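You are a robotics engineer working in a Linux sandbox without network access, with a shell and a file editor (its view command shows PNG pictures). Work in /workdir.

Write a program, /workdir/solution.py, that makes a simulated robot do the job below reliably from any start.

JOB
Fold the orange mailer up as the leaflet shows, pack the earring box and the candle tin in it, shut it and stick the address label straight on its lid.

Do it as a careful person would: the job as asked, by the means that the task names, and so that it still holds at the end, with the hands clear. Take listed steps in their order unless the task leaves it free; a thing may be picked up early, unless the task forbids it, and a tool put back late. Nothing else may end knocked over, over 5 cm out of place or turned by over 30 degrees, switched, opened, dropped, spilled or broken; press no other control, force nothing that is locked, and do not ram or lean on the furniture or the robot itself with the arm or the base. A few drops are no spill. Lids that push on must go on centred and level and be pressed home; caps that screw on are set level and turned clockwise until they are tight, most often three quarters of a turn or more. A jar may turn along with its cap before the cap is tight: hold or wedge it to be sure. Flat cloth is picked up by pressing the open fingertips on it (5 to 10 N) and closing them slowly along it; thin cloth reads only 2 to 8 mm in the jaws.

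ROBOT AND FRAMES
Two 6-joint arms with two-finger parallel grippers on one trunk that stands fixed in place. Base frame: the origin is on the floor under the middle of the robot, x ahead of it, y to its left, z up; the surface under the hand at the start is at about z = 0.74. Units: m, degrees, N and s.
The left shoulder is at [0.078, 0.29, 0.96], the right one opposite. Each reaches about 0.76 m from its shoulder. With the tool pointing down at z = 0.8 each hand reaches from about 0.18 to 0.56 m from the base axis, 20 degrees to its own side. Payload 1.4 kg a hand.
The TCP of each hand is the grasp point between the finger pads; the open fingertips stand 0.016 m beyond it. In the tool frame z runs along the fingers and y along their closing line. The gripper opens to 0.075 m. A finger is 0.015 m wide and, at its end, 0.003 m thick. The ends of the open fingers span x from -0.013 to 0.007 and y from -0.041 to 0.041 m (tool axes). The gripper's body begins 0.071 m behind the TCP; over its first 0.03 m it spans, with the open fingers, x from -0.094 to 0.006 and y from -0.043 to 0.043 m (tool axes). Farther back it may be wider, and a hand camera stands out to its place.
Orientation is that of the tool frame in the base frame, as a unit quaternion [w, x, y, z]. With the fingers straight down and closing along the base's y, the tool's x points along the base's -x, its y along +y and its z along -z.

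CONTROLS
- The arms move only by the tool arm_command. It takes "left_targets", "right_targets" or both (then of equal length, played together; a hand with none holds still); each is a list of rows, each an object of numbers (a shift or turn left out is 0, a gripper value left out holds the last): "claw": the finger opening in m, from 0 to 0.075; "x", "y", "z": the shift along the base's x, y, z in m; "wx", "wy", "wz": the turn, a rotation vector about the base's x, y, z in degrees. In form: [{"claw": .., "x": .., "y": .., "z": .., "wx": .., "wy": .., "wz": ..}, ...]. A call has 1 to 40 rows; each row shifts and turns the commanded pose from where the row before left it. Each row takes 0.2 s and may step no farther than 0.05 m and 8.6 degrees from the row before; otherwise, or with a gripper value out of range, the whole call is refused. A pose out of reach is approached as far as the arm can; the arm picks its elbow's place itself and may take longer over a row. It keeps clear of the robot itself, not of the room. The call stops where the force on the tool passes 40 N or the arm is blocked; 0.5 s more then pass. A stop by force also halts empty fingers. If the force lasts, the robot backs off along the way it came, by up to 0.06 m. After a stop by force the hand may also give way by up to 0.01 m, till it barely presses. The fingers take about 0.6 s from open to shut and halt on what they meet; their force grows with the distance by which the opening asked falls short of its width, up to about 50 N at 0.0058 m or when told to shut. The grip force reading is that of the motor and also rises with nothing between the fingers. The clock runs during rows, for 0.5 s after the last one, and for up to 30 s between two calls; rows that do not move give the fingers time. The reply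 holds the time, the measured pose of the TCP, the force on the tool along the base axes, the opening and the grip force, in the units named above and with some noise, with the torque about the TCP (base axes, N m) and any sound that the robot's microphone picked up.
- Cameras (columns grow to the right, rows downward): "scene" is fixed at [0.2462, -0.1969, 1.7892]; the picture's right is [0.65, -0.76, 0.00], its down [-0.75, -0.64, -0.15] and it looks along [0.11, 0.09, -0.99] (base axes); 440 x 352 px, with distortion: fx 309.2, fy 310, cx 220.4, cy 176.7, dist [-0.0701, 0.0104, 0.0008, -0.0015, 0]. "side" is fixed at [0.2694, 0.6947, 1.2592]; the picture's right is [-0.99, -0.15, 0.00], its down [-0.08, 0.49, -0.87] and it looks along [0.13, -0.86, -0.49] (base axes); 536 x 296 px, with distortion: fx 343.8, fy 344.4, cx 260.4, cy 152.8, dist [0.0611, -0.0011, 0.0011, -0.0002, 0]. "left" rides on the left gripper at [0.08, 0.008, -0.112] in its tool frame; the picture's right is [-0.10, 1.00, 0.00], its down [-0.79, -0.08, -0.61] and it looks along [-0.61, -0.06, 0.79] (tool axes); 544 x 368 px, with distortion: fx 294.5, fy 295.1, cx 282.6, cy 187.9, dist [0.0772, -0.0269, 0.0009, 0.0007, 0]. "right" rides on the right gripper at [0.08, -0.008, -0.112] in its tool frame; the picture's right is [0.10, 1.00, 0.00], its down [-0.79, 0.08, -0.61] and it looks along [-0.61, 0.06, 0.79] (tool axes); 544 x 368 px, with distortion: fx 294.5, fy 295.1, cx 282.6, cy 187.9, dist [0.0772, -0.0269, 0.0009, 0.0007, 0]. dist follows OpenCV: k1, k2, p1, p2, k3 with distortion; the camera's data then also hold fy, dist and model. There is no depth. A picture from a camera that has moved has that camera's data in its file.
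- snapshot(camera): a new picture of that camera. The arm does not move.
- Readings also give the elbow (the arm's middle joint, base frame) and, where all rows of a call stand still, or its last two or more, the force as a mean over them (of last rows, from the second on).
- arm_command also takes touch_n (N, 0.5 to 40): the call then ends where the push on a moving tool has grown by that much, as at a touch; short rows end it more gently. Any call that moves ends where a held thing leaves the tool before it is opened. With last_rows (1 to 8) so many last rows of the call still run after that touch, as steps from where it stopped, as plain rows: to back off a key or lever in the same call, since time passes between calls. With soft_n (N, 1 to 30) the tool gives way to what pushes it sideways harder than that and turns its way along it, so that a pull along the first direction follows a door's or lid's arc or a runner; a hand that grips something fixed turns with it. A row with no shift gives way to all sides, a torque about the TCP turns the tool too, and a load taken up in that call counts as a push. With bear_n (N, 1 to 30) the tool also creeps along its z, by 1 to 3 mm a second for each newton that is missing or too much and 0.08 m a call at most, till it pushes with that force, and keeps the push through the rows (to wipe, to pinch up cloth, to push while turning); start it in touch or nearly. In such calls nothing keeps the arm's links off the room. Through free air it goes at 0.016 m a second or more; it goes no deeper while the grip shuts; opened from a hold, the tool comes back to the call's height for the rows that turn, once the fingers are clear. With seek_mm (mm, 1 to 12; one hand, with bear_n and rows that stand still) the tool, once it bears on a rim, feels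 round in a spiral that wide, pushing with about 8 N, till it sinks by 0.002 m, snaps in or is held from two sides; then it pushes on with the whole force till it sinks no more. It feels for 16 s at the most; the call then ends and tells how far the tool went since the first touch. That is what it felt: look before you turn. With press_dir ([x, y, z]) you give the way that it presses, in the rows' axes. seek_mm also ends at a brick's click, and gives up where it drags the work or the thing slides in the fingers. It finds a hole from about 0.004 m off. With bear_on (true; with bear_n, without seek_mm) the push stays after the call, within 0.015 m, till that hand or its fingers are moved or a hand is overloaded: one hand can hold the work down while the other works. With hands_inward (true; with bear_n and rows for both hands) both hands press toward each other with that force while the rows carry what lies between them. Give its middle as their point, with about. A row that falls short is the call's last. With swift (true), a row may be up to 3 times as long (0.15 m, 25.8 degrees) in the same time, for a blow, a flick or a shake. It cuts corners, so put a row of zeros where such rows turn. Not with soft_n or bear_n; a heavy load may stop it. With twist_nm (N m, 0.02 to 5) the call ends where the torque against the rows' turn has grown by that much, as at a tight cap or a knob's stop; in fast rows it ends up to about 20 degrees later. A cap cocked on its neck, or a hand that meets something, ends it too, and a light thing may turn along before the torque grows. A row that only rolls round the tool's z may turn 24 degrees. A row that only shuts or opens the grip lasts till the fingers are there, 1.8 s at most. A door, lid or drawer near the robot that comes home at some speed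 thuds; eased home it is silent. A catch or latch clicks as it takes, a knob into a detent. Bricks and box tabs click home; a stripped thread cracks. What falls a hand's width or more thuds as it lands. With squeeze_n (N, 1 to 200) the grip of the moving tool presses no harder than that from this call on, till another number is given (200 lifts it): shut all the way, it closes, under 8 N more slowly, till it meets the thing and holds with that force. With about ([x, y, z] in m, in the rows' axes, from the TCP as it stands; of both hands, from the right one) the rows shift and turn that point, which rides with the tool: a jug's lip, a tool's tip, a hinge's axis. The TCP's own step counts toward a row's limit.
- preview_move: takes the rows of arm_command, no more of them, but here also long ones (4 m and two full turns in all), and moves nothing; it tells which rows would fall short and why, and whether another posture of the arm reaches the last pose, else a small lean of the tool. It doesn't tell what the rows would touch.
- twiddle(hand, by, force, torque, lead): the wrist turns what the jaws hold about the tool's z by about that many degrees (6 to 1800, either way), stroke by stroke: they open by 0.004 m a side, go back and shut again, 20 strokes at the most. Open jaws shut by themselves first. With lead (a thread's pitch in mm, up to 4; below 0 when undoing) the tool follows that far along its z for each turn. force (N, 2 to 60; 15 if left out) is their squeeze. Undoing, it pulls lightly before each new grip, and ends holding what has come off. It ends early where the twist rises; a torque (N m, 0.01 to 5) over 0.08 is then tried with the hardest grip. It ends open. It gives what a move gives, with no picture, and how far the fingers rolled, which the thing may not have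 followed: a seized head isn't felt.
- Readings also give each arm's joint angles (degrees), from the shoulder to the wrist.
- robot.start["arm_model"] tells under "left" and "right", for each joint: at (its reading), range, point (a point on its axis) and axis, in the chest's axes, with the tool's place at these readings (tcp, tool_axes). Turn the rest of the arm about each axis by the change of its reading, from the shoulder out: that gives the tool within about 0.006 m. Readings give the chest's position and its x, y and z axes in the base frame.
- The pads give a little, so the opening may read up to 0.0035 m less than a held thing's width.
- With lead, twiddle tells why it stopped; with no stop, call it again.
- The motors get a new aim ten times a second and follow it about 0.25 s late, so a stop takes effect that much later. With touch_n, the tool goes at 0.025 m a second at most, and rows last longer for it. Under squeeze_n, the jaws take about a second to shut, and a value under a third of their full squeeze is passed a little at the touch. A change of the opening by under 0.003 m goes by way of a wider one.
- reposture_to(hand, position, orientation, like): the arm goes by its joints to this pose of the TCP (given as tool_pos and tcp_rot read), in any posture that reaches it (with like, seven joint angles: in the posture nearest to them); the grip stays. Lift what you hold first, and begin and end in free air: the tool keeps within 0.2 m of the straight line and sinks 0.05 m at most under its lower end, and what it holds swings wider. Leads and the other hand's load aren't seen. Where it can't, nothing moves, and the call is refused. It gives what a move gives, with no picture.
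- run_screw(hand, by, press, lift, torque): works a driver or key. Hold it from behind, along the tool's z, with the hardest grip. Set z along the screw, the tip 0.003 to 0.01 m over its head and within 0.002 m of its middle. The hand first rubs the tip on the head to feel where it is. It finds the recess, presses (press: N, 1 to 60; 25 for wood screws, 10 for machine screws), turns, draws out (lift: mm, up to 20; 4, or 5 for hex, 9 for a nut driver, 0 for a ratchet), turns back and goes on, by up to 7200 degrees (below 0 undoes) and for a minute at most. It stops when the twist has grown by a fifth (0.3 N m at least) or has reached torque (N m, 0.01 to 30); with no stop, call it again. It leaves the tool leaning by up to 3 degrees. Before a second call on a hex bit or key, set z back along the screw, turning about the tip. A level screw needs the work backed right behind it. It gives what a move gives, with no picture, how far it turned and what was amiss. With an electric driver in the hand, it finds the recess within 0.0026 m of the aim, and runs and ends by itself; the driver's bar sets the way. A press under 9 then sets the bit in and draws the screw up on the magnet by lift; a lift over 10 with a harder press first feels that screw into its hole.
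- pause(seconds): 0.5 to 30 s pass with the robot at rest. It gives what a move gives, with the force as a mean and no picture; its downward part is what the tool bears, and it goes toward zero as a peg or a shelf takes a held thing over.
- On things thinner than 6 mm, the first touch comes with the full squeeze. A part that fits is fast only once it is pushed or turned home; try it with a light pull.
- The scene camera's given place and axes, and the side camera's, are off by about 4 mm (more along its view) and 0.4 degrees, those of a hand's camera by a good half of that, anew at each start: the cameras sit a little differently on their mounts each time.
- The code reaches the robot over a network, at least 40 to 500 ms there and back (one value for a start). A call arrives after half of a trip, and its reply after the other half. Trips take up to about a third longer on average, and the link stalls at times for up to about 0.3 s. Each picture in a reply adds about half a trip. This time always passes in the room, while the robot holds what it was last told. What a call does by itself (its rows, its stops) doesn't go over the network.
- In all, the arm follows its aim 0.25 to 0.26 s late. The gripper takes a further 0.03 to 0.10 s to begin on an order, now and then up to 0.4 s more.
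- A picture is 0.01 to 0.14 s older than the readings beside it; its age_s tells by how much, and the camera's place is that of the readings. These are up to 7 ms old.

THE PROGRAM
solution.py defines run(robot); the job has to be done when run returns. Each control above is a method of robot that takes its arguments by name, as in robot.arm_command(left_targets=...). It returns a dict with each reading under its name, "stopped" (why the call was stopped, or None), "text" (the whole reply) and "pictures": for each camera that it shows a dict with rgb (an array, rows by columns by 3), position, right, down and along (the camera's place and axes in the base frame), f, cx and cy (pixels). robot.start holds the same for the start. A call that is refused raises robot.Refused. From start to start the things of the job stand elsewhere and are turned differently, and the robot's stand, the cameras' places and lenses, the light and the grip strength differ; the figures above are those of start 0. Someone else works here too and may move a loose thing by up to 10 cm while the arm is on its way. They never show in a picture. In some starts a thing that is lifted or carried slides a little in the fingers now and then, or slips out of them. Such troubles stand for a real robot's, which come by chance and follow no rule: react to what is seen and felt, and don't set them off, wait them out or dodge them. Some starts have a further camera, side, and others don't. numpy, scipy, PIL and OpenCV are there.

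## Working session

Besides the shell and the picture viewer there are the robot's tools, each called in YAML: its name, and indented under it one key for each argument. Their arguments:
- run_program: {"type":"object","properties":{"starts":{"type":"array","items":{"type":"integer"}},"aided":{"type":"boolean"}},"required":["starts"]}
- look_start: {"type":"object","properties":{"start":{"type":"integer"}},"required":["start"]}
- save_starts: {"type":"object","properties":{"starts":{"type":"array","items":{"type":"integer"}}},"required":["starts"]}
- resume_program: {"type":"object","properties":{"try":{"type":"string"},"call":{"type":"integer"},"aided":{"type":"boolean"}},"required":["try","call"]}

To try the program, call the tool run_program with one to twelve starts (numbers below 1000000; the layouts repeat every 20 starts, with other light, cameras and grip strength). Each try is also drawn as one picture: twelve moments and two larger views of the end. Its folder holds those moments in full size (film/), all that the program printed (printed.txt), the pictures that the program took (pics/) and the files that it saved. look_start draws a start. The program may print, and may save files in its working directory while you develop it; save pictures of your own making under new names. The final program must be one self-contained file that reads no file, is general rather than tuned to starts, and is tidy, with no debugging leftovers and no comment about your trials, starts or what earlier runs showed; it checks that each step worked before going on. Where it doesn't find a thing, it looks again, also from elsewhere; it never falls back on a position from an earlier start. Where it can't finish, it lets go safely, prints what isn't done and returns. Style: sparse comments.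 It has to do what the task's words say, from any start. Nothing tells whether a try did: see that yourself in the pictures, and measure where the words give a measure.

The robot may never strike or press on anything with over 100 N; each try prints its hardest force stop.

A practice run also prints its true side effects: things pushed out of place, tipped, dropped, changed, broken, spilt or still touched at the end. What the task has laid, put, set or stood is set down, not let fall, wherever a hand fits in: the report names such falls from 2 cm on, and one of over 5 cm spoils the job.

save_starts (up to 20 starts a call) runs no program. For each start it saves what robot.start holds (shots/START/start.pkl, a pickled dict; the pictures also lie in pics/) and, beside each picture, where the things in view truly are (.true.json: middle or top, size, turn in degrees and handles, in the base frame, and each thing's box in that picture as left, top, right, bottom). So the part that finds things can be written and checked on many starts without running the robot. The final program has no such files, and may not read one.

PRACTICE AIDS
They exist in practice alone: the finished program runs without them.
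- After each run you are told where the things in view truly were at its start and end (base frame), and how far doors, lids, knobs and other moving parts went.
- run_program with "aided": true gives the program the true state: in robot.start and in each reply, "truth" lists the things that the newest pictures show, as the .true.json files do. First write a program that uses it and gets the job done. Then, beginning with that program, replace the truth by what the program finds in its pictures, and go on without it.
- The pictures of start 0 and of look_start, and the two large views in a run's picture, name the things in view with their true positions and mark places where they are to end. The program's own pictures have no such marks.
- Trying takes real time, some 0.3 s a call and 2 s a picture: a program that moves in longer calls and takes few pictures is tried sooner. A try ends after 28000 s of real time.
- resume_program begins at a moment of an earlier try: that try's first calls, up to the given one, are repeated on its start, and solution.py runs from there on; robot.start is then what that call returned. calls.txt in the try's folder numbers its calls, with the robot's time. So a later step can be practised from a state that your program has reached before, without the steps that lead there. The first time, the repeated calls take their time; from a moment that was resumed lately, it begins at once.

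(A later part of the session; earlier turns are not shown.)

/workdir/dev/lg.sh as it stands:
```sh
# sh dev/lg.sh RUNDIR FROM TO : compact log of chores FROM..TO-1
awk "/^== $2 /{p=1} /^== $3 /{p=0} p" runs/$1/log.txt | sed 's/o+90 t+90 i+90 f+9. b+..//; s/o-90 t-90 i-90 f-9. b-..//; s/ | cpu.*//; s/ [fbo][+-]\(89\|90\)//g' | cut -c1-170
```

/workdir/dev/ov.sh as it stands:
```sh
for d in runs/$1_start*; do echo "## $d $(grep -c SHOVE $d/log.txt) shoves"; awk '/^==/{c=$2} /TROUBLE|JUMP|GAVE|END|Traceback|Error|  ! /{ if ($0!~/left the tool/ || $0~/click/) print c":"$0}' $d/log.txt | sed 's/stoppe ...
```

run_program:
  starts: [54,56,42,44,45,27,28,29]
  aided: true

```text
start 54: the program ran to its end; ended at 1011 s after 556 calls; force stops 0; side effects: none; picture: runs/079_start54/film.png
truly, at the start (base frame, m): orange mailer middle [0.407, 0.051, 0.741], turned -81.0 degrees; earring box middle [0.326, 0.33, 0.748], turned -99.0 degrees; orange mailer inside top [0.411, 0.052, 0.743], turned -81.0 degrees; candle tin middle [0.434, 0.349, 0.748], turned 16.0 degrees; address label middle [0.583, -0.211, 0.815], turned -74.0 degrees; orange mailer right front ear middle [0.346, -0.063, 0.741], turned to -0.0 degrees (shut 90.0, open 0.0); orange mailer front wall middle [0.328, 0.038, 0.741], turned to 0.0 degrees (shut 90.0, open 0.0); orange mailer right outer wall middle [0.426, -0.06, 0.741], turned to -0.0 degrees (shut 90.0, open 0.0); orange mailer right wall top middle [0.431, -0.092, 0.741], turned to -0.0 degrees (shut 90.0, open 0.0); orange mailer right inner wall middle [0.436, -0.123, 0.741], turned to -0.0 degrees (shut 90.0, open 0.0); orange mailer left front ear middle [0.313, 0.139, 0.741], turned to -0.0 degrees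 (shut 90.0, open 0.0); orange mailer left inner wall middle [0.379, 0.225, 0.741], turned to -0.0 degrees (shut 90.0, open 0.0); orange mailer left wall top middle [0.384, 0.194, 0.741], turned to -0.0 degrees (shut 90.0, open 0.0); orange mailer right back ear middle [0.502, -0.037, 0.741], turned to 0.0 degrees (shut 90.0, open 0.0); orange mailer left outer wall middle [0.389, 0.162, 0.741], turned to -0.0 degrees (shut 90.0, open 0.0); orange mailer back wall middle [0.487, 0.064, 0.741], turned to -0.0 degrees (shut 90.0, open 0.0)
truly, at the end (base frame, m): orange mailer middle [0.397, 0.017, 0.741], turned -70.0 degrees; earring box middle [0.404, -0.015, 0.751], turned -159.0 degrees; orange mailer inside top [0.4, 0.018, 0.743], turned -70.0 degrees; candle tin middle [0.38, 0.042, 0.751], turned 20.0 degrees; address label middle [0.406, 0.006, 0.799], turned -70.0 degrees; orange mailer left wall top middle [0.369, 0.092, 0.799], turned to 93.6 degrees (shut 90.0, open 0.0); orange mailer left front ear middle [0.342, 0.082, 0.77], turned to 89.4 degrees (shut 90.0, open 0.0); orange mailer left outer wall middle [0.368, 0.095, 0.771], turned to 89.5 degrees (shut 90.0, open 0.0); orange mailer left inner wall middle [0.371, 0.089, 0.771], turned to 85.6 degrees (shut 90.0, open 0.0); orange mailer left lid wing middle [0.374, 0.082, 0.776], turned to 97.8 degrees (shut 90.0, open 0.0); orange mailer left back ear middle [0.396, 0.102, 0.769], turned to 89.5 degrees (shut 90.0, open 0.0); orange mailer right front ear middle [0.396, -0.069, 0.77], turned to 89.4 degrees (shut 90.0, open 0.0); orange mailer front wall middle [0.348, -0.001, 0.77], turned to 88.9 degrees (shut 90.0, open 0.0); orange mailer tuck flap middle [0.351, 0.0, 0.769], turned to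 88.2 degrees (shut 90.0, open 0.0); orange mailer right wall top middle [0.424, -0.059, 0.799], turned to 93.1 degrees (shut 90.0, open 0.0); orange mailer lid middle [0.397, 0.017, 0.797], turned to 91.3 degrees (shut 90.0, open 0.0)
truly, parts that move: orange mailer right front ear turns from 90 (shut) to 0 (open) degrees: -0 at the start, -0 to 162.1 on the way, 89.4 at the end; orange mailer front wall turns from 90 (shut) to 0 (open) degrees: 0 at the start, 0 to 105 on the way, 88.9 at the end; orange mailer right outer wall turns from 90 (shut) to 0 (open) degrees: -0 at the start, -0.2 to 90.6 on the way, 89.5 at the end; orange mailer right wall top turns from 90 (shut) to 0 (open) degrees: -0 at the start, -0.1 to 94.3 on the way, 93.1 at the end; orange mailer right inner wall turns from 90 (shut) to 0 (open) degrees: -0 at the start, -0 to 109.4 on the way, 86.2 at the end; orange mailer left front ear turns from 90 (shut) to 0 (open) degrees: -0 at the start, -0 to 161.5 on the way, 89.4 at the end; orange mailer left inner wall turns from 90 (shut) to 0 (open) degrees: -0 at the start, -0 to 102 on the way, 85.6 at the end; orange mailer left wall top turns from 90 (shut) to 0 (open) degrees: -0 at the start, -0 to 98.3 on the way, 93.6 at the end
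gap left 7.0 7.5 [-299.   -8.  164.]
near [ 1.  1. -0. -2.] 0.7548062
left [ 3. -0. -4. -1.] 0.034250695
held [-2.  2.  2.] 0.7437458
label [12.  5.  0.] -2.0999999999999943 0.96738404
gap left 7.5 7.75 [-299.   -5.  163.]
reached the end

start 56: the program ran to its end; ended at 254 s after 156 calls; force stops 0; side effects: none; picture: runs/079_start56/film.png
truly, at the start (base frame, m): orange mailer middle [0.362, 0.062, 0.741], turned 117.0 degrees; earring box middle [0.428, 0.333, 0.748], turned -140.0 degrees; orange mailer inside top [0.358, 0.06, 0.743], turned 117.0 degrees; candle tin middle [0.497, 0.241, 0.748], turned -52.0 degrees; address label middle [0.298, -0.234, 0.815], turned -129.0 degrees; gravestone middle [0.309, 0.62, 0.766], turned -90.0 degrees; chimney middle [0.309, 0.555, 0.76], turned -90.0 degrees; dead tree middle [0.367, 0.61, 0.778], turned -90.0 degrees; orange mailer left lid wing middle [0.261, -0.093, 0.741], turned to 0.0 degrees (shut 90.0, open 0.0); roof bat middle [0.367, 0.525, 0.775], turned -90.0 degrees; chimney middle [0.309, 0.505, 0.76], turned -90.0 degrees; orange mailer left back ear middle [0.337, -0.065, 0.741], turned to 0.0 degrees (shut 90.0, open 0.0); orange mailer lid middle [0.219, -0.01, 0.741], turned to -0.0 degrees (shut 90.0, open 0.0); orange mailer back wall middle [0.29, 0.026, 0.741], turned to -0.0 degrees (shut 90.0, open 0.0); post holder middle [0.367, 0.565, 0.747], turned -90.0 degrees; orange mailer tuck flap middle [0.152, -0.044, 0.741], turned to -0.0 degrees (shut 90.0, open 0.0)
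truly, at the end (base frame, m): orange mailer middle [0.381, 0.02, 0.792], turned 7.0 degrees; earring box middle [0.428, 0.333, 0.748], turned -140.0 degrees; orange mailer inside top [0.381, 0.022, 0.789], turned 7.0 degrees; candle tin middle [0.502, 0.436, 0.748], turned -20.0 degrees; address label middle [0.298, -0.234, 0.815], turned -129.0 degrees; orange mailer front wall middle [0.383, 0.007, 0.872], turned to 1.4 degrees (shut 90.0, open 0.0); orange mailer left front ear middle [0.281, -0.004, 0.871], turned to 0.2 degrees (shut 90.0, open 0.0); orange mailer left outer wall middle [0.27, 0.006, 0.792], turned to -0.2 degrees (shut 90.0, open 0.0); orange mailer right front ear middle [0.484, 0.02, 0.871], turned to 0.2 degrees (shut 90.0, open 0.0); orange mailer lid middle [0.368, 0.135, 0.745], turned to 3.9 degrees (shut 90.0, open 0.0); orange mailer left wall top middle [0.237, 0.002, 0.792], turned to 0.0 degrees (shut 90.0, open 0.0); orange mailer back wall middle [0.377, 0.057, 0.742], turned to 80.5 degrees (shut 90.0, open 0.0); orange mailer left lid wing middle [0.275, 0.124, 0.745], turned to 0.5 degrees (shut 90.0, open 0.0); label feeder middle [0.333, -0.262, 0.777], turned -129.0 degrees; orange mailer left back ear middle [0.275, 0.043, 0.742], turned to -0.0 degrees (shut 90.0, open 0.0); orange mailer left inner wall middle [0.206, -0.001, 0.792], turned to 0.0 degrees (shut 90.0, open 0.0)
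truly, parts that move: orange mailer left lid wing turns from 90 (shut) to 0 (open) degrees: 0 at the start, 0 to 0.5 on the way, 0.5 at the end; orange mailer left back ear turns from 90 (shut) to 0 (open) degrees: 0 at the start, -0.7 to 0.3 on the way, -0 at the end; orange mailer lid turns from 90 (shut) to 0 (open) degrees: -0 at the start, -0 to 16.2 on the way, 3.9 at the end; orange mailer back wall turns from 90 (shut) to 0 (open) degrees: -0 at the start, -0 to 138.3 on the way, 80.5 at the end; orange mailer tuck flap turns from 90 (shut) to 0 (open) degrees: -0 at the start, -0.1 to 0.3 on the way, -0 at the end; orange mailer left outer wall turns from 90 (shut) to 0 (open) degrees: -0 at the start, -0.2 to 1.1 on the way, -0.2 at the end; orange mailer left wall top turns from 90 (shut) to 0 (open) degrees: -0 at the start, -0 to -0 on the way, 0 at the end; orange mailer right lid wing turns from 90 (shut) to 0 (open) degrees: 0 at the start, 0 to 0.2 on the way, 0.2 at the end
the mailer cannot be got hold of
the mailer cannot be got hold of
the mailer cannot be got hold of
the mailer cannot be got hold of
the mailer has not taken the fold
gave up at the front wall

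start 42: the program ran to its end; ended at 680 s after 390 calls; force stops 0; side effects: none; picture: runs/079_start42/film.png
truly, at the start (base frame, m): orange mailer middle [0.384, 0.085, 0.741], turned -102.0 degrees; earring box middle [0.327, 0.313, 0.748], turned -176.0 degrees; orange mailer inside top [0.388, 0.084, 0.743], turned -102.0 degrees; candle tin middle [0.391, 0.391, 0.748], turned 168.0 degrees; address label middle [0.556, -0.298, 0.815], turned -92.0 degrees; orange mailer right front ear middle [0.285, 0.001, 0.741], turned to -0.0 degrees (shut 90.0, open 0.0); orange mailer left front ear middle [0.329, 0.201, 0.741], turned to -0.0 degrees (shut 90.0, open 0.0); orange mailer right outer wall middle [0.36, -0.025, 0.741], turned to -0.0 degrees (shut 90.0, open 0.0); orange mailer right wall top middle [0.353, -0.057, 0.741], turned to -0.0 degrees (shut 90.0, open 0.0); orange mailer left outer wall middle [0.408, 0.195, 0.741], turned to -0.0 degrees (shut 90.0, open 0.0); orange mailer left wall top middle [0.415, 0.226, 0.741], turned to -0.0 degrees (shut 90.0, open 0.0); orange mailer right inner wall middle [0.347, -0.088, 0.741], turned to -0.0 degrees (shut 90.0, open 0.0); orange mailer left inner wall middle [0.422, 0.257, 0.741], turned to -0.0 degrees (shut 90.0, open 0.0); orange mailer front wall middle [0.306, 0.102, 0.741], turned to 0.0 degrees (shut 90.0, open 0.0); orange mailer right back ear middle [0.44, -0.032, 0.741], turned to 0.0 degrees (shut 90.0, open 0.0); orange mailer left back ear middle [0.483, 0.168, 0.741], turned to 0.0 degrees (shut 90.0, open 0.0)
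truly, at the end (base frame, m): orange mailer middle [0.383, 0.076, 0.741], turned -91.0 degrees; earring box middle [0.508, 0.442, 0.748], turned -163.0 degrees; orange mailer inside top [0.387, 0.076, 0.743], turned -91.0 degrees; candle tin middle [0.391, 0.391, 0.748], turned 168.0 degrees; address label middle [0.556, -0.298, 0.815], turned -92.0 degrees; orange mailer right lid wing middle [0.431, -0.018, 0.85], turned to 1.2 degrees (shut 90.0, open 0.0); orange mailer left lid wing middle [0.437, 0.168, 0.85], turned to -1.4 degrees (shut 90.0, open 0.0); orange mailer right wall top middle [0.381, -0.004, 0.799], turned to 93.7 degrees (shut 90.0, open 0.0); orange mailer left wall top middle [0.385, 0.157, 0.801], turned to 70.5 degrees (shut 90.0, open 0.0); orange mailer tuck flap middle [0.43, 0.075, 0.924], turned to -0.1 degrees (shut 90.0, open 0.0); orange mailer right front ear middle [0.349, -0.003, 0.771], turned to 89.4 degrees (shut 90.0, open 0.0); orange mailer left front ear middle [0.353, 0.157, 0.771], turned to 89.4 degrees (shut 90.0, open 0.0); orange mailer right outer wall middle [0.381, -0.007, 0.771], turned to 89.5 degrees (shut 90.0, open 0.0); orange mailer left inner wall middle [0.385, 0.151, 0.774], turned to 105.3 degrees (shut 90.0, open 0.0); orange mailer right inner wall middle [0.381, 0.0, 0.771], turned to 85.5 degrees (shut 90.0, open 0.0); orange mailer left outer wall middle [0.385, 0.16, 0.771], turned to 89.5 degrees (shut 90.0, open 0.0)
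truly, parts that move: orange mailer right front ear turns from 90 (shut) to 0 (open) degrees: -0 at the start, -0 to 160.3 on the way, 89.4 at the end; orange mailer left front ear turns from 90 (shut) to 0 (open) degrees: -0 at the start, -0 to 161.3 on the way, 89.4 at the end; orange mailer right outer wall turns from 90 (shut) to 0 (open) degrees: -0 at the start, -0.2 to 90.5 on the way, 89.5 at the end; orange mailer right wall top turns from 90 (shut) to 0 (open) degrees: -0 at the start, -0 to 94.4 on the way, 93.7 at the end; orange mailer left outer wall turns from 90 (shut) to 0 (open) degrees: -0 at the start, -0.2 to 90.5 on the way, 89.5 at the end; orange mailer left wall top turns from 90 (shut) to 0 (open) degrees: -0 at the start, -0 to 98.3 on the way, 70.5 at the end; orange mailer right inner wall turns from 90 (shut) to 0 (open) degrees: -0 at the start, -0 to 108.9 on the way, 85.5 at the end; orange mailer left inner wall turns from 90 (shut) to 0 (open) degrees: -0 at the start, -0 to 108.1 on the way, 105.3 at the end
the mailer has not taken the fold
gave up at locking the left side wall

start 44: the program ran to its end; ended at 1177 s after 648 calls; force stops 0; side effects: none; picture: runs/079_start44/film.png
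truly, at the start (base frame, m): orange mailer middle [0.487, -0.067, 0.741], turned -65.0 degrees; earring box middle [0.509, 0.159, 0.748], turned -143.0 degrees; orange mailer inside top [0.491, -0.065, 0.743], turned -65.0 degrees; candle tin middle [0.5, 0.27, 0.748], turned -48.0 degrees; address label middle [0.563, -0.369, 0.815], turned -68.0 degrees; chimney middle [0.459, 0.455, 0.76], turned -90.0 degrees; chimney middle [0.459, 0.505, 0.76], turned -90.0 degrees; orange mailer front wall middle [0.415, -0.101, 0.741], turned to 0.0 degrees (shut 90.0, open 0.0); gravestone middle [0.459, 0.57, 0.766], turned -90.0 degrees; orange mailer right front ear middle [0.46, -0.193, 0.741], turned to -0.0 degrees (shut 90.0, open 0.0); roof bat middle [0.517, 0.475, 0.775], turned -90.0 degrees; orange mailer left front ear middle [0.372, -0.008, 0.741], turned to -0.0 degrees (shut 90.0, open 0.0); dead tree middle [0.517, 0.56, 0.778], turned -90.0 degrees; post holder middle [0.517, 0.515, 0.747], turned -90.0 degrees; orange mailer right outer wall middle [0.535, -0.168, 0.741], turned to -0.0 degrees (shut 90.0, open 0.0); grooved corner post middle [0.575, 0.449, 0.782], turned -90.0 degrees
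truly, at the end (base frame, m): orange mailer middle [0.404, 0.026, 0.741], turned -59.0 degrees; earring box middle [0.414, -0.003, 0.751], turned -149.0 degrees; orange mailer inside top [0.407, 0.028, 0.743], turned -59.0 degrees; candle tin middle [0.379, 0.047, 0.751], turned -101.0 degrees; address label middle [0.42, 0.021, 0.799], turned -59.0 degrees; orange mailer left wall top middle [0.363, 0.095, 0.799], turned to 93.0 degrees (shut 90.0, open 0.0); orange mailer left front ear middle [0.337, 0.079, 0.77], turned to 89.4 degrees (shut 90.0, open 0.0); orange mailer left outer wall middle [0.361, 0.097, 0.771], turned to 89.5 degrees (shut 90.0, open 0.0); orange mailer left inner wall middle [0.365, 0.091, 0.771], turned to 86.2 degrees (shut 90.0, open 0.0); orange mailer left lid wing middle [0.368, 0.088, 0.776], turned to 90.9 degrees (shut 90.0, open 0.0); orange mailer left back ear middle [0.387, 0.109, 0.769], turned to 89.5 degrees (shut 90.0, open 0.0); orange mailer lid middle [0.404, 0.026, 0.797], turned to 91.3 degrees (shut 90.0, open 0.0); orange mailer front wall middle [0.359, -0.001, 0.77], turned to 88.8 degrees (shut 90.0, open 0.0); orange mailer tuck flap middle [0.362, 0.001, 0.769], turned to 88.2 degrees (shut 90.0, open 0.0); orange mailer right front ear middle [0.42, -0.058, 0.77], turned to 89.4 degrees (shut 90.0, open 0.0); orange mailer right wall top middle [0.445, -0.043, 0.799], turned to 93.3 degrees (shut 90.0, open 0.0)
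truly, parts that move: orange mailer front wall turns from 90 (shut) to 0 (open) degrees: 0 at the start, 0 to 105.1 on the way, 88.8 at the end; orange mailer right front ear turns from 90 (shut) to 0 (open) degrees: -0 at the start, -0 to 162 on the way, 89.4 at the end; orange mailer left front ear turns from 90 (shut) to 0 (open) degrees: -0 at the start, -0 to 163.5 on the way, 89.4 at the end; orange mailer right outer wall turns from 90 (shut) to 0 (open) degrees: -0 at the start, -0.2 to 90.5 on the way, 89.5 at the end; orange mailer left outer wall turns from 90 (shut) to 0 (open) degrees: -0 at the start, -0.3 to 90.5 on the way, 89.5 at the end; orange mailer left inner wall turns from 90 (shut) to 0 (open) degrees: -0 at the start, -0 to 102.6 on the way, 86.2 at the end; orange mailer right wall top turns from 90 (shut) to 0 (open) degrees: -0 at the start, -0.1 to 94.3 on the way, 93.3 at the end; orange mailer left wall top turns from 90 (shut) to 0 (open) degrees: -0 at the start, -0 to 98.2 on the way, 93 at the end
gap left 7.25 7.25 [-329.   -1.  186.]
near [ 4. -1. -0. -4.] 0.8208602
left [ 3. -4.  1.  0.] 0.030759692
held [2. 7. 2.] 0.79739034
label [12. 11.  0.] -2.1000000000000227 0.8667435
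gap left 7.25 7.25 [-328.    3.  187.]
reached the end

start 45: the program ran to its end; ended at 980 s after 573 calls; force stops 0; side effects: none; picture: runs/079_start45/film.png
truly, at the start (base frame, m): orange mailer middle [0.326, -0.079, 0.741], turned -56.0 degrees; earring box middle [0.432, 0.186, 0.748], turned 62.0 degrees; orange mailer inside top [0.329, -0.076, 0.743], turned -56.0 degrees; candle tin middle [0.411, 0.35, 0.748], turned 77.0 degrees; address label middle [0.332, -0.368, 0.815], turned -114.0 degrees; orange mailer left back ear middle [0.334, 0.051, 0.741], turned to 0.0 degrees (shut 90.0, open 0.0); orange mailer left inner wall middle [0.227, 0.067, 0.741], turned to -0.0 degrees (shut 90.0, open 0.0); orange mailer right front ear middle [0.318, -0.208, 0.741], turned to -0.0 degrees (shut 90.0, open 0.0); orange mailer left wall top middle [0.244, 0.041, 0.741], turned to -0.0 degrees (shut 90.0, open 0.0); orange mailer front wall middle [0.26, -0.124, 0.741], turned to 0.0 degrees (shut 90.0, open 0.0); orange mailer left lid wing middle [0.406, 0.088, 0.741], turned to 0.0 degrees (shut 90.0, open 0.0); orange mailer left outer wall middle [0.263, 0.014, 0.741], turned to -0.0 degrees (shut 90.0, open 0.0); orange mailer right outer wall middle [0.389, -0.172, 0.741], turned to -0.0 degrees (shut 90.0, open 0.0); orange mailer right wall top middle [0.407, -0.198, 0.741], turned to -0.0 degrees (shut 90.0, open 0.0); orange mailer right inner wall middle [0.425, -0.224, 0.741], turned to -0.0 degrees (shut 90.0, open 0.0); orange mailer back wall middle [0.393, -0.033, 0.741], turned to -0.0 degrees (shut 90.0, open 0.0)
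truly, at the end (base frame, m): orange mailer middle [0.399, 0.021, 0.741], turned -90.0 degrees; earring box middle [0.392, -0.009, 0.751], turned 0.0 degrees; orange mailer inside top [0.403, 0.021, 0.743], turned -90.0 degrees; candle tin middle [0.394, 0.052, 0.751], turned 41.0 degrees; address label middle [0.332, -0.368, 0.815], turned -114.0 degrees; orange mailer right lid wing middle [0.442, -0.046, 0.852], turned to 103.4 degrees (shut 90.0, open 0.0); orange mailer right wall top middle [0.399, -0.06, 0.799], turned to 93.8 degrees (shut 90.0, open 0.0); orange mailer left lid wing middle [0.441, 0.09, 0.852], turned to 99.1 degrees (shut 90.0, open 0.0); orange mailer tuck flap middle [0.445, 0.021, 0.91], turned to 69.6 degrees (shut 90.0, open 0.0); orange mailer right front ear middle [0.37, -0.06, 0.769], turned to 89.4 degrees (shut 90.0, open 0.0); orange mailer left wall top middle [0.398, 0.101, 0.799], turned to 93.8 degrees (shut 90.0, open 0.0); orange mailer right outer wall middle [0.399, -0.063, 0.771], turned to 89.5 degrees (shut 90.0, open 0.0); orange mailer right inner wall middle [0.399, -0.056, 0.771], turned to 85.5 degrees (shut 90.0, open 0.0); orange mailer right back ear middle [0.431, -0.059, 0.771], turned to 89.4 degrees (shut 90.0, open 0.0); orange mailer left front ear middle [0.37, 0.101, 0.769], turned to 89.4 degrees (shut 90.0, open 0.0); orange mailer lid middle [0.462, 0.021, 0.849], turned to -1.4 degrees (shut 90.0, open 0.0)
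truly, parts that move: orange mailer left back ear turns from 90 (shut) to 0 (open) degrees: 0 at the start, -0.7 to 159 on the way, 89.4 at the end; orange mailer left inner wall turns from 90 (shut) to 0 (open) degrees: -0 at the start, -0 to 102.7 on the way, 85.5 at the end; orange mailer right front ear turns from 90 (shut) to 0 (open) degrees: -0 at the start, -0 to 162.1 on the way, 89.4 at the end; orange mailer left wall top turns from 90 (shut) to 0 (open) degrees: -0 at the start, -0 to 98.2 on the way, 93.8 at the end; orange mailer front wall turns from 90 (shut) to 0 (open) degrees: 0 at the start, 0 to 106.1 on the way, 90.3 at the end; orange mailer left lid wing turns from 90 (shut) to 0 (open) degrees: 0 at the start, -0.8 to 165.6 on the way, 99.1 at the end; orange mailer left outer wall turns from 90 (shut) to 0 (open) degrees: -0 at the start, -0.2 to 90.5 on the way, 89.5 at the end; orange mailer right outer wall turns from 90 (shut) to 0 (open) degrees: -0 at the start, -0.2 to 90.5 on the way, 89.5 at the end
the mailer has been moved
the mailer has been moved
the mailer has been moved
the mailer has been moved
the mailer has been moved
the mailer has been moved
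the mailer has been moved
the mailer has been moved
the mailer has been moved
the mailer has been moved
the mailer has been moved
the mailer has not taken the fold
gave up at shutting the lid

start 27: the program ran to its end; ended at 1124 s after 640 calls; force stops 0; side effects: none; picture: runs/079_start27/film.png
truly, at the start (base frame, m): orange mailer middle [0.339, -0.036, 0.741], turned -99.0 degrees; earring box middle [0.455, 0.224, 0.748], turned 114.0 degrees; orange mailer inside top [0.343, -0.036, 0.743], turned -99.0 degrees; candle tin middle [0.361, 0.219, 0.748], turned 85.0 degrees; address label middle [0.435, -0.358, 0.815], turned -76.0 degrees; orange mailer right outer wall middle [0.321, -0.147, 0.741], turned to -0.0 degrees (shut 90.0, open 0.0); orange mailer right wall top middle [0.316, -0.178, 0.741], turned to -0.0 degrees (shut 90.0, open 0.0); orange mailer right front ear middle [0.245, -0.124, 0.741], turned to -0.0 degrees (shut 90.0, open 0.0); orange mailer left inner wall middle [0.368, 0.138, 0.741], turned to -0.0 degrees (shut 90.0, open 0.0); orange mailer left front ear middle [0.278, 0.078, 0.741], turned to -0.0 degrees (shut 90.0, open 0.0); orange mailer left wall top middle [0.363, 0.107, 0.741], turned to -0.0 degrees (shut 90.0, open 0.0); orange mailer right back ear middle [0.401, -0.15, 0.741], turned to 0.0 degrees (shut 90.0, open 0.0); orange mailer left outer wall middle [0.358, 0.075, 0.741], turned to -0.0 degrees (shut 90.0, open 0.0); orange mailer right inner wall middle [0.31, -0.21, 0.741], turned to -0.0 degrees (shut 90.0, open 0.0); orange mailer front wall middle [0.26, -0.022, 0.741], turned to 0.0 degrees (shut 90.0, open 0.0); orange mailer back wall middle [0.419, -0.049,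 0.741], turned to -0.0 degrees (shut 90.0, open 0.0)
truly, at the end (base frame, m): orange mailer middle [0.397, 0.016, 0.741], turned -70.0 degrees; earring box middle [0.399, -0.013, 0.751], turned -161.0 degrees; orange mailer inside top [0.4, 0.018, 0.743], turned -70.0 degrees; candle tin middle [0.38, 0.042, 0.751], turned 114.0 degrees; address label middle [0.405, 0.005, 0.799], turned -70.0 degrees; orange mailer left wall top middle [0.369, 0.092, 0.799], turned to 93.1 degrees (shut 90.0, open 0.0); orange mailer left front ear middle [0.342, 0.082, 0.77], turned to 89.4 degrees (shut 90.0, open 0.0); orange mailer left outer wall middle [0.368, 0.095, 0.771], turned to 89.5 degrees (shut 90.0, open 0.0); orange mailer left inner wall middle [0.371, 0.088, 0.771], turned to 86.2 degrees (shut 90.0, open 0.0); orange mailer left lid wing middle [0.374, 0.083, 0.776], turned to 94.5 degrees (shut 90.0, open 0.0); orange mailer left back ear middle [0.396, 0.101, 0.769], turned to 89.5 degrees (shut 90.0, open 0.0); orange mailer right front ear middle [0.396, -0.069, 0.77], turned to 89.4 degrees (shut 90.0, open 0.0); orange mailer front wall middle [0.348, -0.001, 0.77], turned to 88.9 degrees (shut 90.0, open 0.0); orange mailer tuck flap middle [0.351, 0.0, 0.769], turned to 88.2 degrees (shut 90.0, open 0.0); orange mailer lid middle [0.397, 0.016, 0.797], turned to 91.3 degrees (shut 90.0, open 0.0); orange mailer right wall top middle [0.424, -0.059, 0.799], turned to 92.8 degrees (shut 90.0, open 0.0)
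truly, parts that move: orange mailer right outer wall turns from 90 (shut) to 0 (open) degrees: -0 at the start, -0.2 to 90.6 on the way, 89.5 at the end; orange mailer right wall top turns from 90 (shut) to 0 (open) degrees: -0 at the start, -0.2 to 94.3 on the way, 92.8 at the end; orange mailer right front ear turns from 90 (shut) to 0 (open) degrees: -0 at the start, -0 to 161.5 on the way, 89.4 at the end; orange mailer left inner wall turns from 90 (shut) to 0 (open) degrees: -0 at the start, -0 to 98.8 on the way, 86.2 at the end; orange mailer left front ear turns from 90 (shut) to 0 (open) degrees: -0 at the start, -0 to 159.9 on the way, 89.4 at the end; orange mailer left wall top turns from 90 (shut) to 0 (open) degrees: -0 at the start, -0 to 98.4 on the way, 93.1 at the end; orange mailer right back ear turns from 90 (shut) to 0 (open) degrees: 0 at the start, -4.9 to 159.5 on the way, 89.5 at the end; orange mailer left outer wall turns from 90 (shut) to 0 (open) degrees: -0 at the start, -0.2 to 90.4 on the way, 89.5 at the end
the candle tin is not between the fingers
gap left 6.75 7.25 [-293.   -2.  166.]
near [-1.  1. -0. -1.] 0.8412019
left [ 0.  5. -4. -7.] 0.034835584
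held [-3. -2.  2.] 0.6985933
label [12.  4.  0.] -1.8000000000000114 0.96220076
gap left 7.5 7.5 [-294.    0.  164.]
reached the end

start 28: the program ran to its end; ended at 1097 s after 611 calls; force stops 0; side effects: order label on the floor; picture: runs/079_start28/film.png
truly, at the start (base frame, m): orange mailer middle [0.375, -0.06, 0.741], turned -86.0 degrees; earring box middle [0.475, 0.165, 0.748], turned 147.0 degrees; orange mailer inside top [0.379, -0.06, 0.743], turned -86.0 degrees; candle tin middle [0.529, 0.257, 0.748], turned 33.0 degrees; address label middle [0.5, -0.362, 0.815], turned -108.0 degrees; orange mailer right front ear middle [0.303, -0.168, 0.741], turned to -0.0 degrees (shut 90.0, open 0.0); orange mailer front wall middle [0.295, -0.066, 0.741], turned to 0.0 degrees (shut 90.0, open 0.0); orange mailer right outer wall middle [0.383, -0.172, 0.741], turned to -0.0 degrees (shut 90.0, open 0.0); orange mailer right wall top middle [0.385, -0.204, 0.741], turned to -0.0 degrees (shut 90.0, open 0.0); chimney middle [0.409, 0.455, 0.76], turned -90.0 degrees; chimney middle [0.409, 0.505, 0.76], turned -90.0 degrees; orange mailer right inner wall middle [0.388, -0.236, 0.741], turned to -0.0 degrees (shut 90.0, open 0.0); roof bat middle [0.467, 0.475, 0.775], turned -90.0 degrees; orange mailer right back ear middle [0.461, -0.156, 0.741], turned to 0.0 degrees (shut 90.0, open 0.0); orange mailer left front ear middle [0.289, 0.037, 0.741], turned to -0.0 degrees (shut 90.0, open 0.0); gravestone middle [0.409, 0.57, 0.766], turned -90.0 degrees
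truly, at the end (base frame, m): orange mailer middle [0.406, 0.016, 0.741], turned -60.0 degrees; earring box middle [0.419, -0.012, 0.751], turned -149.0 degrees; orange mailer inside top [0.41, 0.018, 0.743], turned -60.0 degrees; candle tin middle [0.387, 0.034, 0.751], turned -8.0 degrees; address label middle [0.116, -0.31, 0.001], turned 104.0 degrees; orange mailer lid middle [0.407, 0.017, 0.797], turned to 91.3 degrees (shut 90.0, open 0.0); orange mailer left wall top middle [0.366, 0.086, 0.799], turned to 92.3 degrees (shut 90.0, open 0.0); orange mailer tuck flap middle [0.364, -0.008, 0.769], turned to 88.2 degrees (shut 90.0, open 0.0); orange mailer front wall middle [0.361, -0.01, 0.77], turned to 88.8 degrees (shut 90.0, open 0.0); orange mailer right wall top middle [0.447, -0.053, 0.799], turned to 94.7 degrees (shut 90.0, open 0.0); orange mailer left lid wing middle [0.371, 0.079, 0.776], turned to 92.0 degrees (shut 90.0, open 0.0); orange mailer back wall middle [0.45, 0.042, 0.771], turned to 91.3 degrees (shut 90.0, open 0.0); orange mailer right lid wing middle [0.441, -0.041, 0.777], turned to 103.0 degrees (shut 90.0, open 0.0); orange mailer left inner wall middle [0.368, 0.083, 0.771], turned to 87.0 degrees (shut 90.0, open 0.0); orange mailer left front ear middle [0.34, 0.071, 0.77], turned to 89.4 degrees (shut 90.0, open 0.0); orange mailer left outer wall middle [0.364, 0.089, 0.771], turned to 89.5 degrees (shut 90.0, open 0.0)
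truly, parts that move: orange mailer right front ear turns from 90 (shut) to 0 (open) degrees: -0 at the start, -0 to 160.7 on the way, 89.4 at the end; orange mailer front wall turns from 90 (shut) to 0 (open) degrees: 0 at the start, 0 to 105.4 on the way, 88.8 at the end; orange mailer right outer wall turns from 90 (shut) to 0 (open) degrees: -0 at the start, -0.3 to 90.5 on the way, 89.5 at the end; orange mailer right wall top turns from 90 (shut) to 0 (open) degrees: -0 at the start, -0 to 94.9 on the way, 94.7 at the end; orange mailer right inner wall turns from 90 (shut) to 0 (open) degrees: -0 at the start, -0 to 109.6 on the way, 84.6 at the end; orange mailer right back ear turns from 90 (shut) to 0 (open) degrees: 0 at the start, -4.6 to 151.6 on the way, 89.5 at the end; orange mailer left front ear turns from 90 (shut) to 0 (open) degrees: -0 at the start, -0 to 164.1 on the way, 89.4 at the end; orange mailer back wall turns from 90 (shut) to 0 (open) degrees: -0 at the start, -0 to 138.1 on the way, 91.3 at the end
the candle tin is not between the fingers
gap left 7.25 7.25 [-328.    1.  185.]
near [ 2.  1.  0. -3.] 0.7155243
left [-1. -2.  5.  1.] 0.041708816
held [-3.  3. -0.] 0.77644527
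label [ 8. -2.  0.] -7.800000000000011 -0.008988505
held [-3. -7. 33.] 0.0054451823
the label is not seen on the lid
gave up at the address label

start 29: the program ran to its end; ended at 1255 s after 678 calls; force stops 0; side effects: none; picture: runs/079_start29/film.png
truly, at the start (base frame, m): orange mailer middle [0.498, -0.19, 0.741], turned 43.0 degrees; earring box middle [0.601, 0.15, 0.748], turned -114.0 degrees; orange mailer inside top [0.496, -0.187, 0.743], turned 43.0 degrees; candle tin middle [0.68, 0.036, 0.748], turned 120.0 degrees; address label middle [0.633, -0.391, 0.815], turned -123.0 degrees; orange mailer left back ear middle [0.37, -0.203, 0.741], turned to 0.0 degrees (shut 90.0, open 0.0); orange mailer left lid wing middle [0.321, -0.138, 0.741], turned to 0.0 degrees (shut 90.0, open 0.0); orange mailer left outer wall middle [0.416, -0.268, 0.741], turned to -0.0 degrees (shut 90.0, open 0.0); orange mailer left wall top middle [0.393, -0.29, 0.741], turned to -0.0 degrees (shut 90.0, open 0.0); orange mailer left inner wall middle [0.37, -0.311, 0.741], turned to -0.0 degrees (shut 90.0, open 0.0); orange mailer back wall middle [0.443, -0.132, 0.741], turned to -0.0 degrees (shut 90.0, open 0.0); orange mailer lid middle [0.389, -0.074, 0.741], turned to -0.0 degrees (shut 90.0, open 0.0); orange mailer left front ear middle [0.478, -0.318, 0.741], turned to -0.0 degrees (shut 90.0, open 0.0); orange mailer tuck flap middle [0.337, -0.02, 0.741], turned to -0.0 degrees (shut 90.0, open 0.0); chimney middle [0.509, 0.405, 0.76], turned -90.0 degrees; chimney middle [0.509, 0.455, 0.76], turned -90.0 degrees
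truly, at the end (base frame, m): orange mailer middle [0.441, 0.027, 0.741], turned -79.0 degrees; earring box middle [0.443, -0.004, 0.751], turned 9.0 degrees; orange mailer inside top [0.445, 0.028, 0.743], turned -79.0 degrees; candle tin middle [0.432, 0.053, 0.751], turned -170.0 degrees; address label middle [0.447, 0.016, 0.8], turned -79.0 degrees; orange mailer left front ear middle [0.397, 0.1, 0.77], turned to 89.4 degrees (shut 90.0, open 0.0); orange mailer left wall top middle [0.426, 0.106, 0.799], turned to 92.8 degrees (shut 90.0, open 0.0); orange mailer left outer wall middle [0.425, 0.109, 0.771], turned to 89.5 degrees (shut 90.0, open 0.0); orange mailer left lid wing middle [0.428, 0.097, 0.777], turned to 92.1 degrees (shut 90.0, open 0.0); orange mailer left inner wall middle [0.426, 0.102, 0.771], turned to 86.4 degrees (shut 90.0, open 0.0); orange mailer front wall middle [0.389, 0.017, 0.77], turned to 88.8 degrees (shut 90.0, open 0.0); orange mailer tuck flap middle [0.393, 0.018, 0.77], turned to 88.7 degrees (shut 90.0, open 0.0); orange mailer right front ear middle [0.427, -0.057, 0.77], turned to 89.4 degrees (shut 90.0, open 0.0); orange mailer left back ear middle [0.454, 0.111, 0.769], turned to 89.5 degrees (shut 90.0, open 0.0); orange mailer right wall top middle [0.456, -0.052, 0.799], turned to 92.9 degrees (shut 90.0, open 0.0); orange mailer lid middle [0.441, 0.027, 0.798], turned to 90.9 degrees (shut 90.0, open 0.0)
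truly, parts that move: orange mailer left back ear turns from 90 (shut) to 0 (open) degrees: 0 at the start, -1.1 to 151.6 on the way, 89.5 at the end; orange mailer left lid wing turns from 90 (shut) to 0 (open) degrees: 0 at the start, -1.4 to 154.3 on the way, 92.1 at the end; orange mailer left outer wall turns from 90 (shut) to 0 (open) degrees: -0 at the start, -0.5 to 90.5 on the way, 89.5 at the end; orange mailer left wall top turns from 90 (shut) to 0 (open) degrees: -0 at the start, -0 to 98.6 on the way, 92.8 at the end; orange mailer left inner wall turns from 90 (shut) to 0 (open) degrees: -0 at the start, -0 to 109.2 on the way, 86.4 at the end; orange mailer back wall turns from 90 (shut) to 0 (open) degrees: -0 at the start, -0 to 138.3 on the way, 91.3 at the end; orange mailer lid turns from 90 (shut) to 0 (open) degrees: -0 at the start, -9.1 to 92.5 on the way, 90.9 at the end; orange mailer left front ear turns from 90 (shut) to 0 (open) degrees: -0 at the start, -0 to 163.5 on the way, 89.4 at the end
gap left 7.0 6.75 [-278.   -6.  167.]
the right hand cannot reach [ 689. -432.  110.]
the right hand cannot reach [ 688. -431.  110.]
near [ 0.  0. -0. -1.] 0.77432555
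left [0. 0. 7. 2.] 0.04436519
label [10.  3.  0.] -1.5 0.9717993
gap left 7.0 7.25 [-280.   -4.  167.]
reached the end
```

```bash
cd /workdir; sh dev/ov.sh 079 | cut -c1-140
```

```text
## runs/079_start27 7 shoves
1:  JUMP 69 candle tin (-19 55)
1:  TROUBLE 72 the candle tin is not between the fingers
6:  ! 276 heard: click
7:  ! 326 heard: click
19:END 640 1123.5
label [12.  4.  0.] -1.8000000000000114 0.96220076
## runs/079_start28 4 shoves
1:  JUMP 70 candle tin (-77 -22)
1:  TROUBLE 73 the candle tin is not between the fingers
6:  ! 266 heard: click
7:  ! 307 heard: click
17:  TROUBLE 611 the label is not seen on the lid
17:GAVE UP the address label
label [ 8. -2.  0.] -7.800000000000011 -0.008988505
## runs/079_start29 7 shoves
6:  ! 270 heard: click
7:  ! 328 heard: click
17:  TROUBLE 619 the right hand cannot reach [ 689. -432.  110.]
17:  TROUBLE 631 the right hand cannot reach [ 688. -431.  110.]
19:END 678 1254.6
label [10.  3.  0.] -1.5 0.9717993
## runs/079_start42 5 shoves
6:  ! 255 heard: click
9:  TROUBLE 390 the mailer has not taken the fold
9:GAVE UP locking the left side wall
## runs/079_start44 7 shoves
6:  ! 272 heard: click
7:  ! 309  heard: click
19:END 648 1176.8
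label [12. 11.  0.] -2.1000000000000227 0.8667435
## runs/079_start45 14 shoves
6:  ! 246 heard: click
7:  ! 299 heard: click
15:  TROUBLE 488 the mailer has been moved
15:  TROUBLE 496 the mailer has been moved
15:  TROUBLE 504 the mailer has been moved
15:  TROUBLE 512 the mailer has been moved
15:  TROUBLE 520 the mailer has been moved
15:  TROUBLE 528 the mailer has been moved
15:  TROUBLE 536 the mailer has been moved
15:  TROUBLE 544 the mailer has been moved
15:  TROUBLE 552 the mailer has been moved
15:  TROUBLE 560 the mailer has been moved
15:  TROUBLE 568 the mailer has been moved
15:  TROUBLE 573 the mailer has not taken the fold
15:GAVE UP shutting the lid
## runs/079_start54 4 shoves
6:  ! 218 heard: click
7:  ! 254 heard: click
19:END 556 1010.8
label [12.  5.  0.] -2.0999999999999943 0.96738404
## runs/079_start56 7 shoves
3:  TROUBLE 136 the mailer cannot be got hold of
3:  TROUBLE 141 the mailer cannot be got hold of
3:  TROUBLE 146 the mailer cannot be got hold of
3:  TROUBLE 151 the mailer cannot be got hold of
3:  TROUBLE 156 the mailer has not taken the fold
3:GAVE UP the front wall
```

```bash
cd /workdir; echo 56; sh dev/lg.sh 079_start56 1 4 | grep -v "^    " | cut -c1-150 | head -40; echo 42; sh dev/lg.sh 079_start42 7 9 | cut -c1-190 | tail -75
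```

```text
56
== 1 raising the back wall call 50 t 70 cpu 7
  SHOVE 66 (365 62 117) (380 -20 0)
  LOOK 68 (364 62 117) ob  | true (1 2 0) 
  LOOK 70 (364 62 117) ob  | true (1 2 0) 
  LOOK 79 l r (398 5 54) ob  | true (-2 2 0) 
  SHOVE 79 (398 5 54) (380 -20 0)
  LOOK 81 (398 5 54) ob  | true (-2 2 0) 
  LOOK 83 (398 5 54) ob  | true (-2 2 0) 
  LOOK 91 l r (395 -24 14) ob  | true (-3 0 0) 
  SHOVE 91 (395 -24 14) (380 -20 -0)
  LOOK 93 (395 -24 14) ob  | true (-3 0 0) 
  LOOK 95 (395 -24 14) ob  | true (-3 0 0) 
  LOOK 103 l r (389 -22 7) ob  | true (-3 0 0) 
  AT 103 (389 -22 7) s 1 leeway 11
  LOOK 105 (389 -22 7) ob  | true (-3 1 0) 
  LOOK 109 (389 -22 7) ob  | true (-3 1 0) 
  LOOK 122 l r (390 -24 7) ob B48 | true (-4 2 -0) t47 B47
== 2 creasing the back wall call 122 t 190 cpu 16
  AT 122 (390 -24 7) s 1 leeway 18
  LOOK 124 (390 -23 7) ob B47 | true (-4 1 -0) t47 B47
  LOOK 126 (390 -23 7) ob B47 | true (-4 1 -0) t47 B47
  LOOK 136 l r (390 -24 7) ob B81 | true (-4 1 -0) t81 B80 L4
== 3 the front wall call 136 t 238 cpu 18
  SHOVE 136 (390 -24 7) (380 20 40)
  TROUBLE 136 the mailer cannot be got hold of
  LOOK 141 l r (390 -23 7) ob B81 | true (-4 1 -0) t81 B80 L4
  SHOVE 141 (390 -23 7) (380 20 40)
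  TROUBLE 141 the mailer cannot be got hold of
  LOOK 146 l r (390 -23 7) ob B81 | true (-3 1 -0) t81 B80 L4
  SHOVE 146 (390 -23 7) (380 20 40)
  TROUBLE 146 the mailer cannot be got hold of
  LOOK 151 l r (390 -24 7) ob B81 | true (-3 1 -0) t81 B80 L4
  SHOVE 151 (390 -24 7) (380 20 40)
  TROUBLE 151 the mailer cannot be got hold of
  LOOK 156 l r (389 -24 7) ob B81 | true (-3 1 -0) t81 B80 L4
  TROUBLE 156 the mailer has not taken the fold
GAVE UP the front wall
42
== 7 the left side wall call 264 t 454 cpu 29
  SHOVE 264 (418 42 -91) (380 80 -90)
  LOOK 267 (417 39 -91)  F84 B83 L6 t+88 i+92 f+92 b+86 f-92 b-92 | true (-5 2 0) F85 B83 L6 t+84 f-93 b-91
    268 l(-44 -52 19) e(-0 -1 -0) F(-1 -1 2) o46.0 | (-2 1 0) 
    269 l(-44 -52 19) e(-0 -1 -2) F(-1 -0 2) o2.3 | (-3 1 1) F89
    270 l(-81 -91 19) e(2 1 -1) F(2 3 -2) o2.3 | (-39 -37 1) 
    271 l(-44 -57 19) e(-1 0 -1) F(0 2 -1) o38.2 | (-1 2 0) 
    272 l(-48 -60 85) e(-1 -0 -1) F(1 -0 -1) o38.2 | (-1 2 0) 
  LOOK 277 l r (380 79 -90)  F88 B82 L7 t+88 i+92 f+92 b+86 f-92 b-91 | true (-2 2 -0) F89 L6 t+84 i+96 f-93 b-91
  AT 277 (380 79 -90) s -1 leeway 30
  LOOK 280 (380 78 -90)  F88 B83 L6 t+88 i+92 f+92 b+86 f-92 b-91 | true (-3 2 0) F89 B83 L6 t+84 i+96 f-93
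    281 r(43 -52 19) e(-1 -0 0) F(-0 0 1) o45.8 | (-2 2 -0) 
    282 r(43 -52 19) e(-1 -0 0) F(0 -1 1) o2.3 | (-2 2 -0) 
    283 r(43 -52 19) e(0 -0 -2) F(-1 -0 16) o2.3 | (-2 2 -0) 
  LOOK 285 l (381 79 -90)  F88 B82 L7 t+88 i+92 f+92 b+86 f-92 b-91 | true (-2 1 0) F90 B83 L6 t+84 i+96 f-93 b-91
    287 l(-216 -30 5) e(-2 -1 -3) F(-0 1 3) o1.8 r(43 -52 46) e(2 -2 -2) F(0 -0 -1) o2.3 | (1 -3 0) t8 F82
    288 l(-204 -30 4) e(7 -7 -1)r(-1 -2 0) F(-1 -0 -1) o1.8 | (2 -3 0) t8 
    289 l(-199 -30 19) e(6 -6 -2)r(-1 -2 -0) F(-3 -1 -1) o1.6 r(43 -52 19) e(5 -4 -2) F(3 0 17) o2.3 | (2 -2 0) F90 o-9 t-6 i-6
    290 l(-107 -5 105) e(3 -6 -1)r(-1 -1 -1) F(-1 2 0) o1.9 | (2 -2 -1) o-72
    291 l(-215 -5 52) e(-3 -2 -1) F(1 -0 1) o1.9 | (2 -2 -1) o-32 t-1 i-1
    292 l(-108 56 102) e(-1 -3 -4) F(-0 4 -0) o1.9 | (2 -2 0) w-5
    294 l(-215 -5 52) e(-1 -0 -2) F(-1 3 -1) o1.9 | (2 -2 0) B88
  LOOK 296 l (378 73 -91)  F88 B89 L7 t+88 i+92 f+92 b+86 o-32 i-3 f-92 | true (-4 1 1) F90 B88 t+84 i+96 f-92 o-32
    297 l(-38 34 66) e(-5 -9 -13)r(-2 0 -1) F(1 0 3) o56.1 | (-4 1 1) o-88 t-98 i-14 w-1
    298 l(-43 37 32) e(-1 -6 -4)r(-1 -1 -1) F(-0 0 3) o50.2 | (-4 1 1) i-41
    299 l(-77 37 27) e(1 -1 -2)r(-1 -2 -0) F(-2 -4 5) o17.5 | (-4 2 -0) t-80 i-88
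    300 l(-79 37 14) e(2 2 7)r(1 -1 -0) F(-5 -8 19) o15.2 | (-4 3 -0) t-73 i-99
    301 l(-79 37 14) e(0 2 7) F(-6 -9 22) o11.5 | (-4 3 -0) f-92 b-92 t-69 i-107
    302 l(-79 37 14) e(-1 -2 2) F(-5 -6 31) o11.4 | (-4 3 -0) 
    303 l(-79 37 14) e(-1 -0 3) F(-3 -8 28) o13.2 | (-4 3 -0)
    304 l(-79 37 14) e(1 2 8)r(2 -0 -0) F(-6 -7 20) o11.6 | (-4 3 -0) b-92
    305 l(-79 37 14) e(-0 -1 2) F(-6 -7 33) o11.5 | (-4 3 -0) 
    306 l(-79 37 14) e(-1 -0 3) F(-3 -9 30) o12.9 | (-4 3 -0)
    307 l(-79 37 14) e(-0 4 8)r(2 -0 0) F(-6 -10 22) o11.2 | (-4 3 -0) b-92
    308 l(-79 37 14) e(-2 0 3) F(-5 -8 29) o11.5 | (-4 3 -0) 
    309 l(-79 37 14) e(-1 1 4)r(2 -0 0) F(-3 -7 28) o13.5 | (-4 3 -0) t-71
    310 l(-79 37 14) e(-1 4 8)r(2 -0 0) F(-5 -10 21) o11.1 | (-4 3 -0) b-92 t-69
    311 l(-79 37 14) e(-2 0 3)r(2 0 -0) F(-5 -8 29) o10.1 | (-4 3 -0) i-108
    312 l(-79 37 14) e(-2 1 3) F(-3 -8 28) o13.5 | (-4 3 -0) t-71 i-106
    313 l(-79 37 17) e(1 4 5)r(2 -1 0) F(1 0 -1) o32.4 | (-4 3 -0) 
    314 l(-80 -20 85) e(-3 -1 -2) F(-0 0 -1) o32.4 | (-4 3 -0) 
    315 r(38 -54 19) e(2 -1 -4) F(-1 2 -1) o37.9 | (-4 3 -0) 
    316 r(49 -57 85) e(1 -2 -3) F(0 -0 -1) o37.9 | (-4 3 -0) 
  LOOK 322 l r (380 73 -91)  F89 B87 L6 t+88 i+92 f+92 b+86 o-91 t-58 i-43 f-92 | true (-4 1 0) F90 L6 t+83 t-70 i-107
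== 8 locking the right side wall call 322 t 555 cpu 36
  AT 322 (380 73 -91) s 1 leeway 30
  LOOK 325 (380 74 -91)  F89 B86 L7 t+88 i+92 f+92 b+86 o-95 t-58 i-43 f-92 b-91 | true (-3 1 0) F90 B88 L6 t+83 i+96 t-70
    326 r(78 -8 70) e(-1 -1 0) F(-2 1 1) o1.7 | (-4 1 0) 
    327 r(78 -8 60) e(3 -4 -3) F(1 -2 24) o1.2 | (-4 1 0) t+94 i+86
    328 r(84 -18 100) e(2 -1 2) F(1 -1 -1) o1.6 | (-4 1 0) 
  LOOK 334 l r (380 73 -91)  F88 B87 L7  o-91 t-52 i-42 f-92 | true (-4 1 0) t+94 i+86 t-70 i-106
```

```bash
cd /workdir; echo 45; sh dev/lg.sh 079_start45 15 15 | cut -c1-190 | head -14; echo 28; sh dev/lg.sh 079_start28 17 17 | cut -c1-190 | head -40;  echo 29; sh dev/lg.sh 079_start29 17 17 | cut -c1-190 | head -40
```

```text
45
28
29
```

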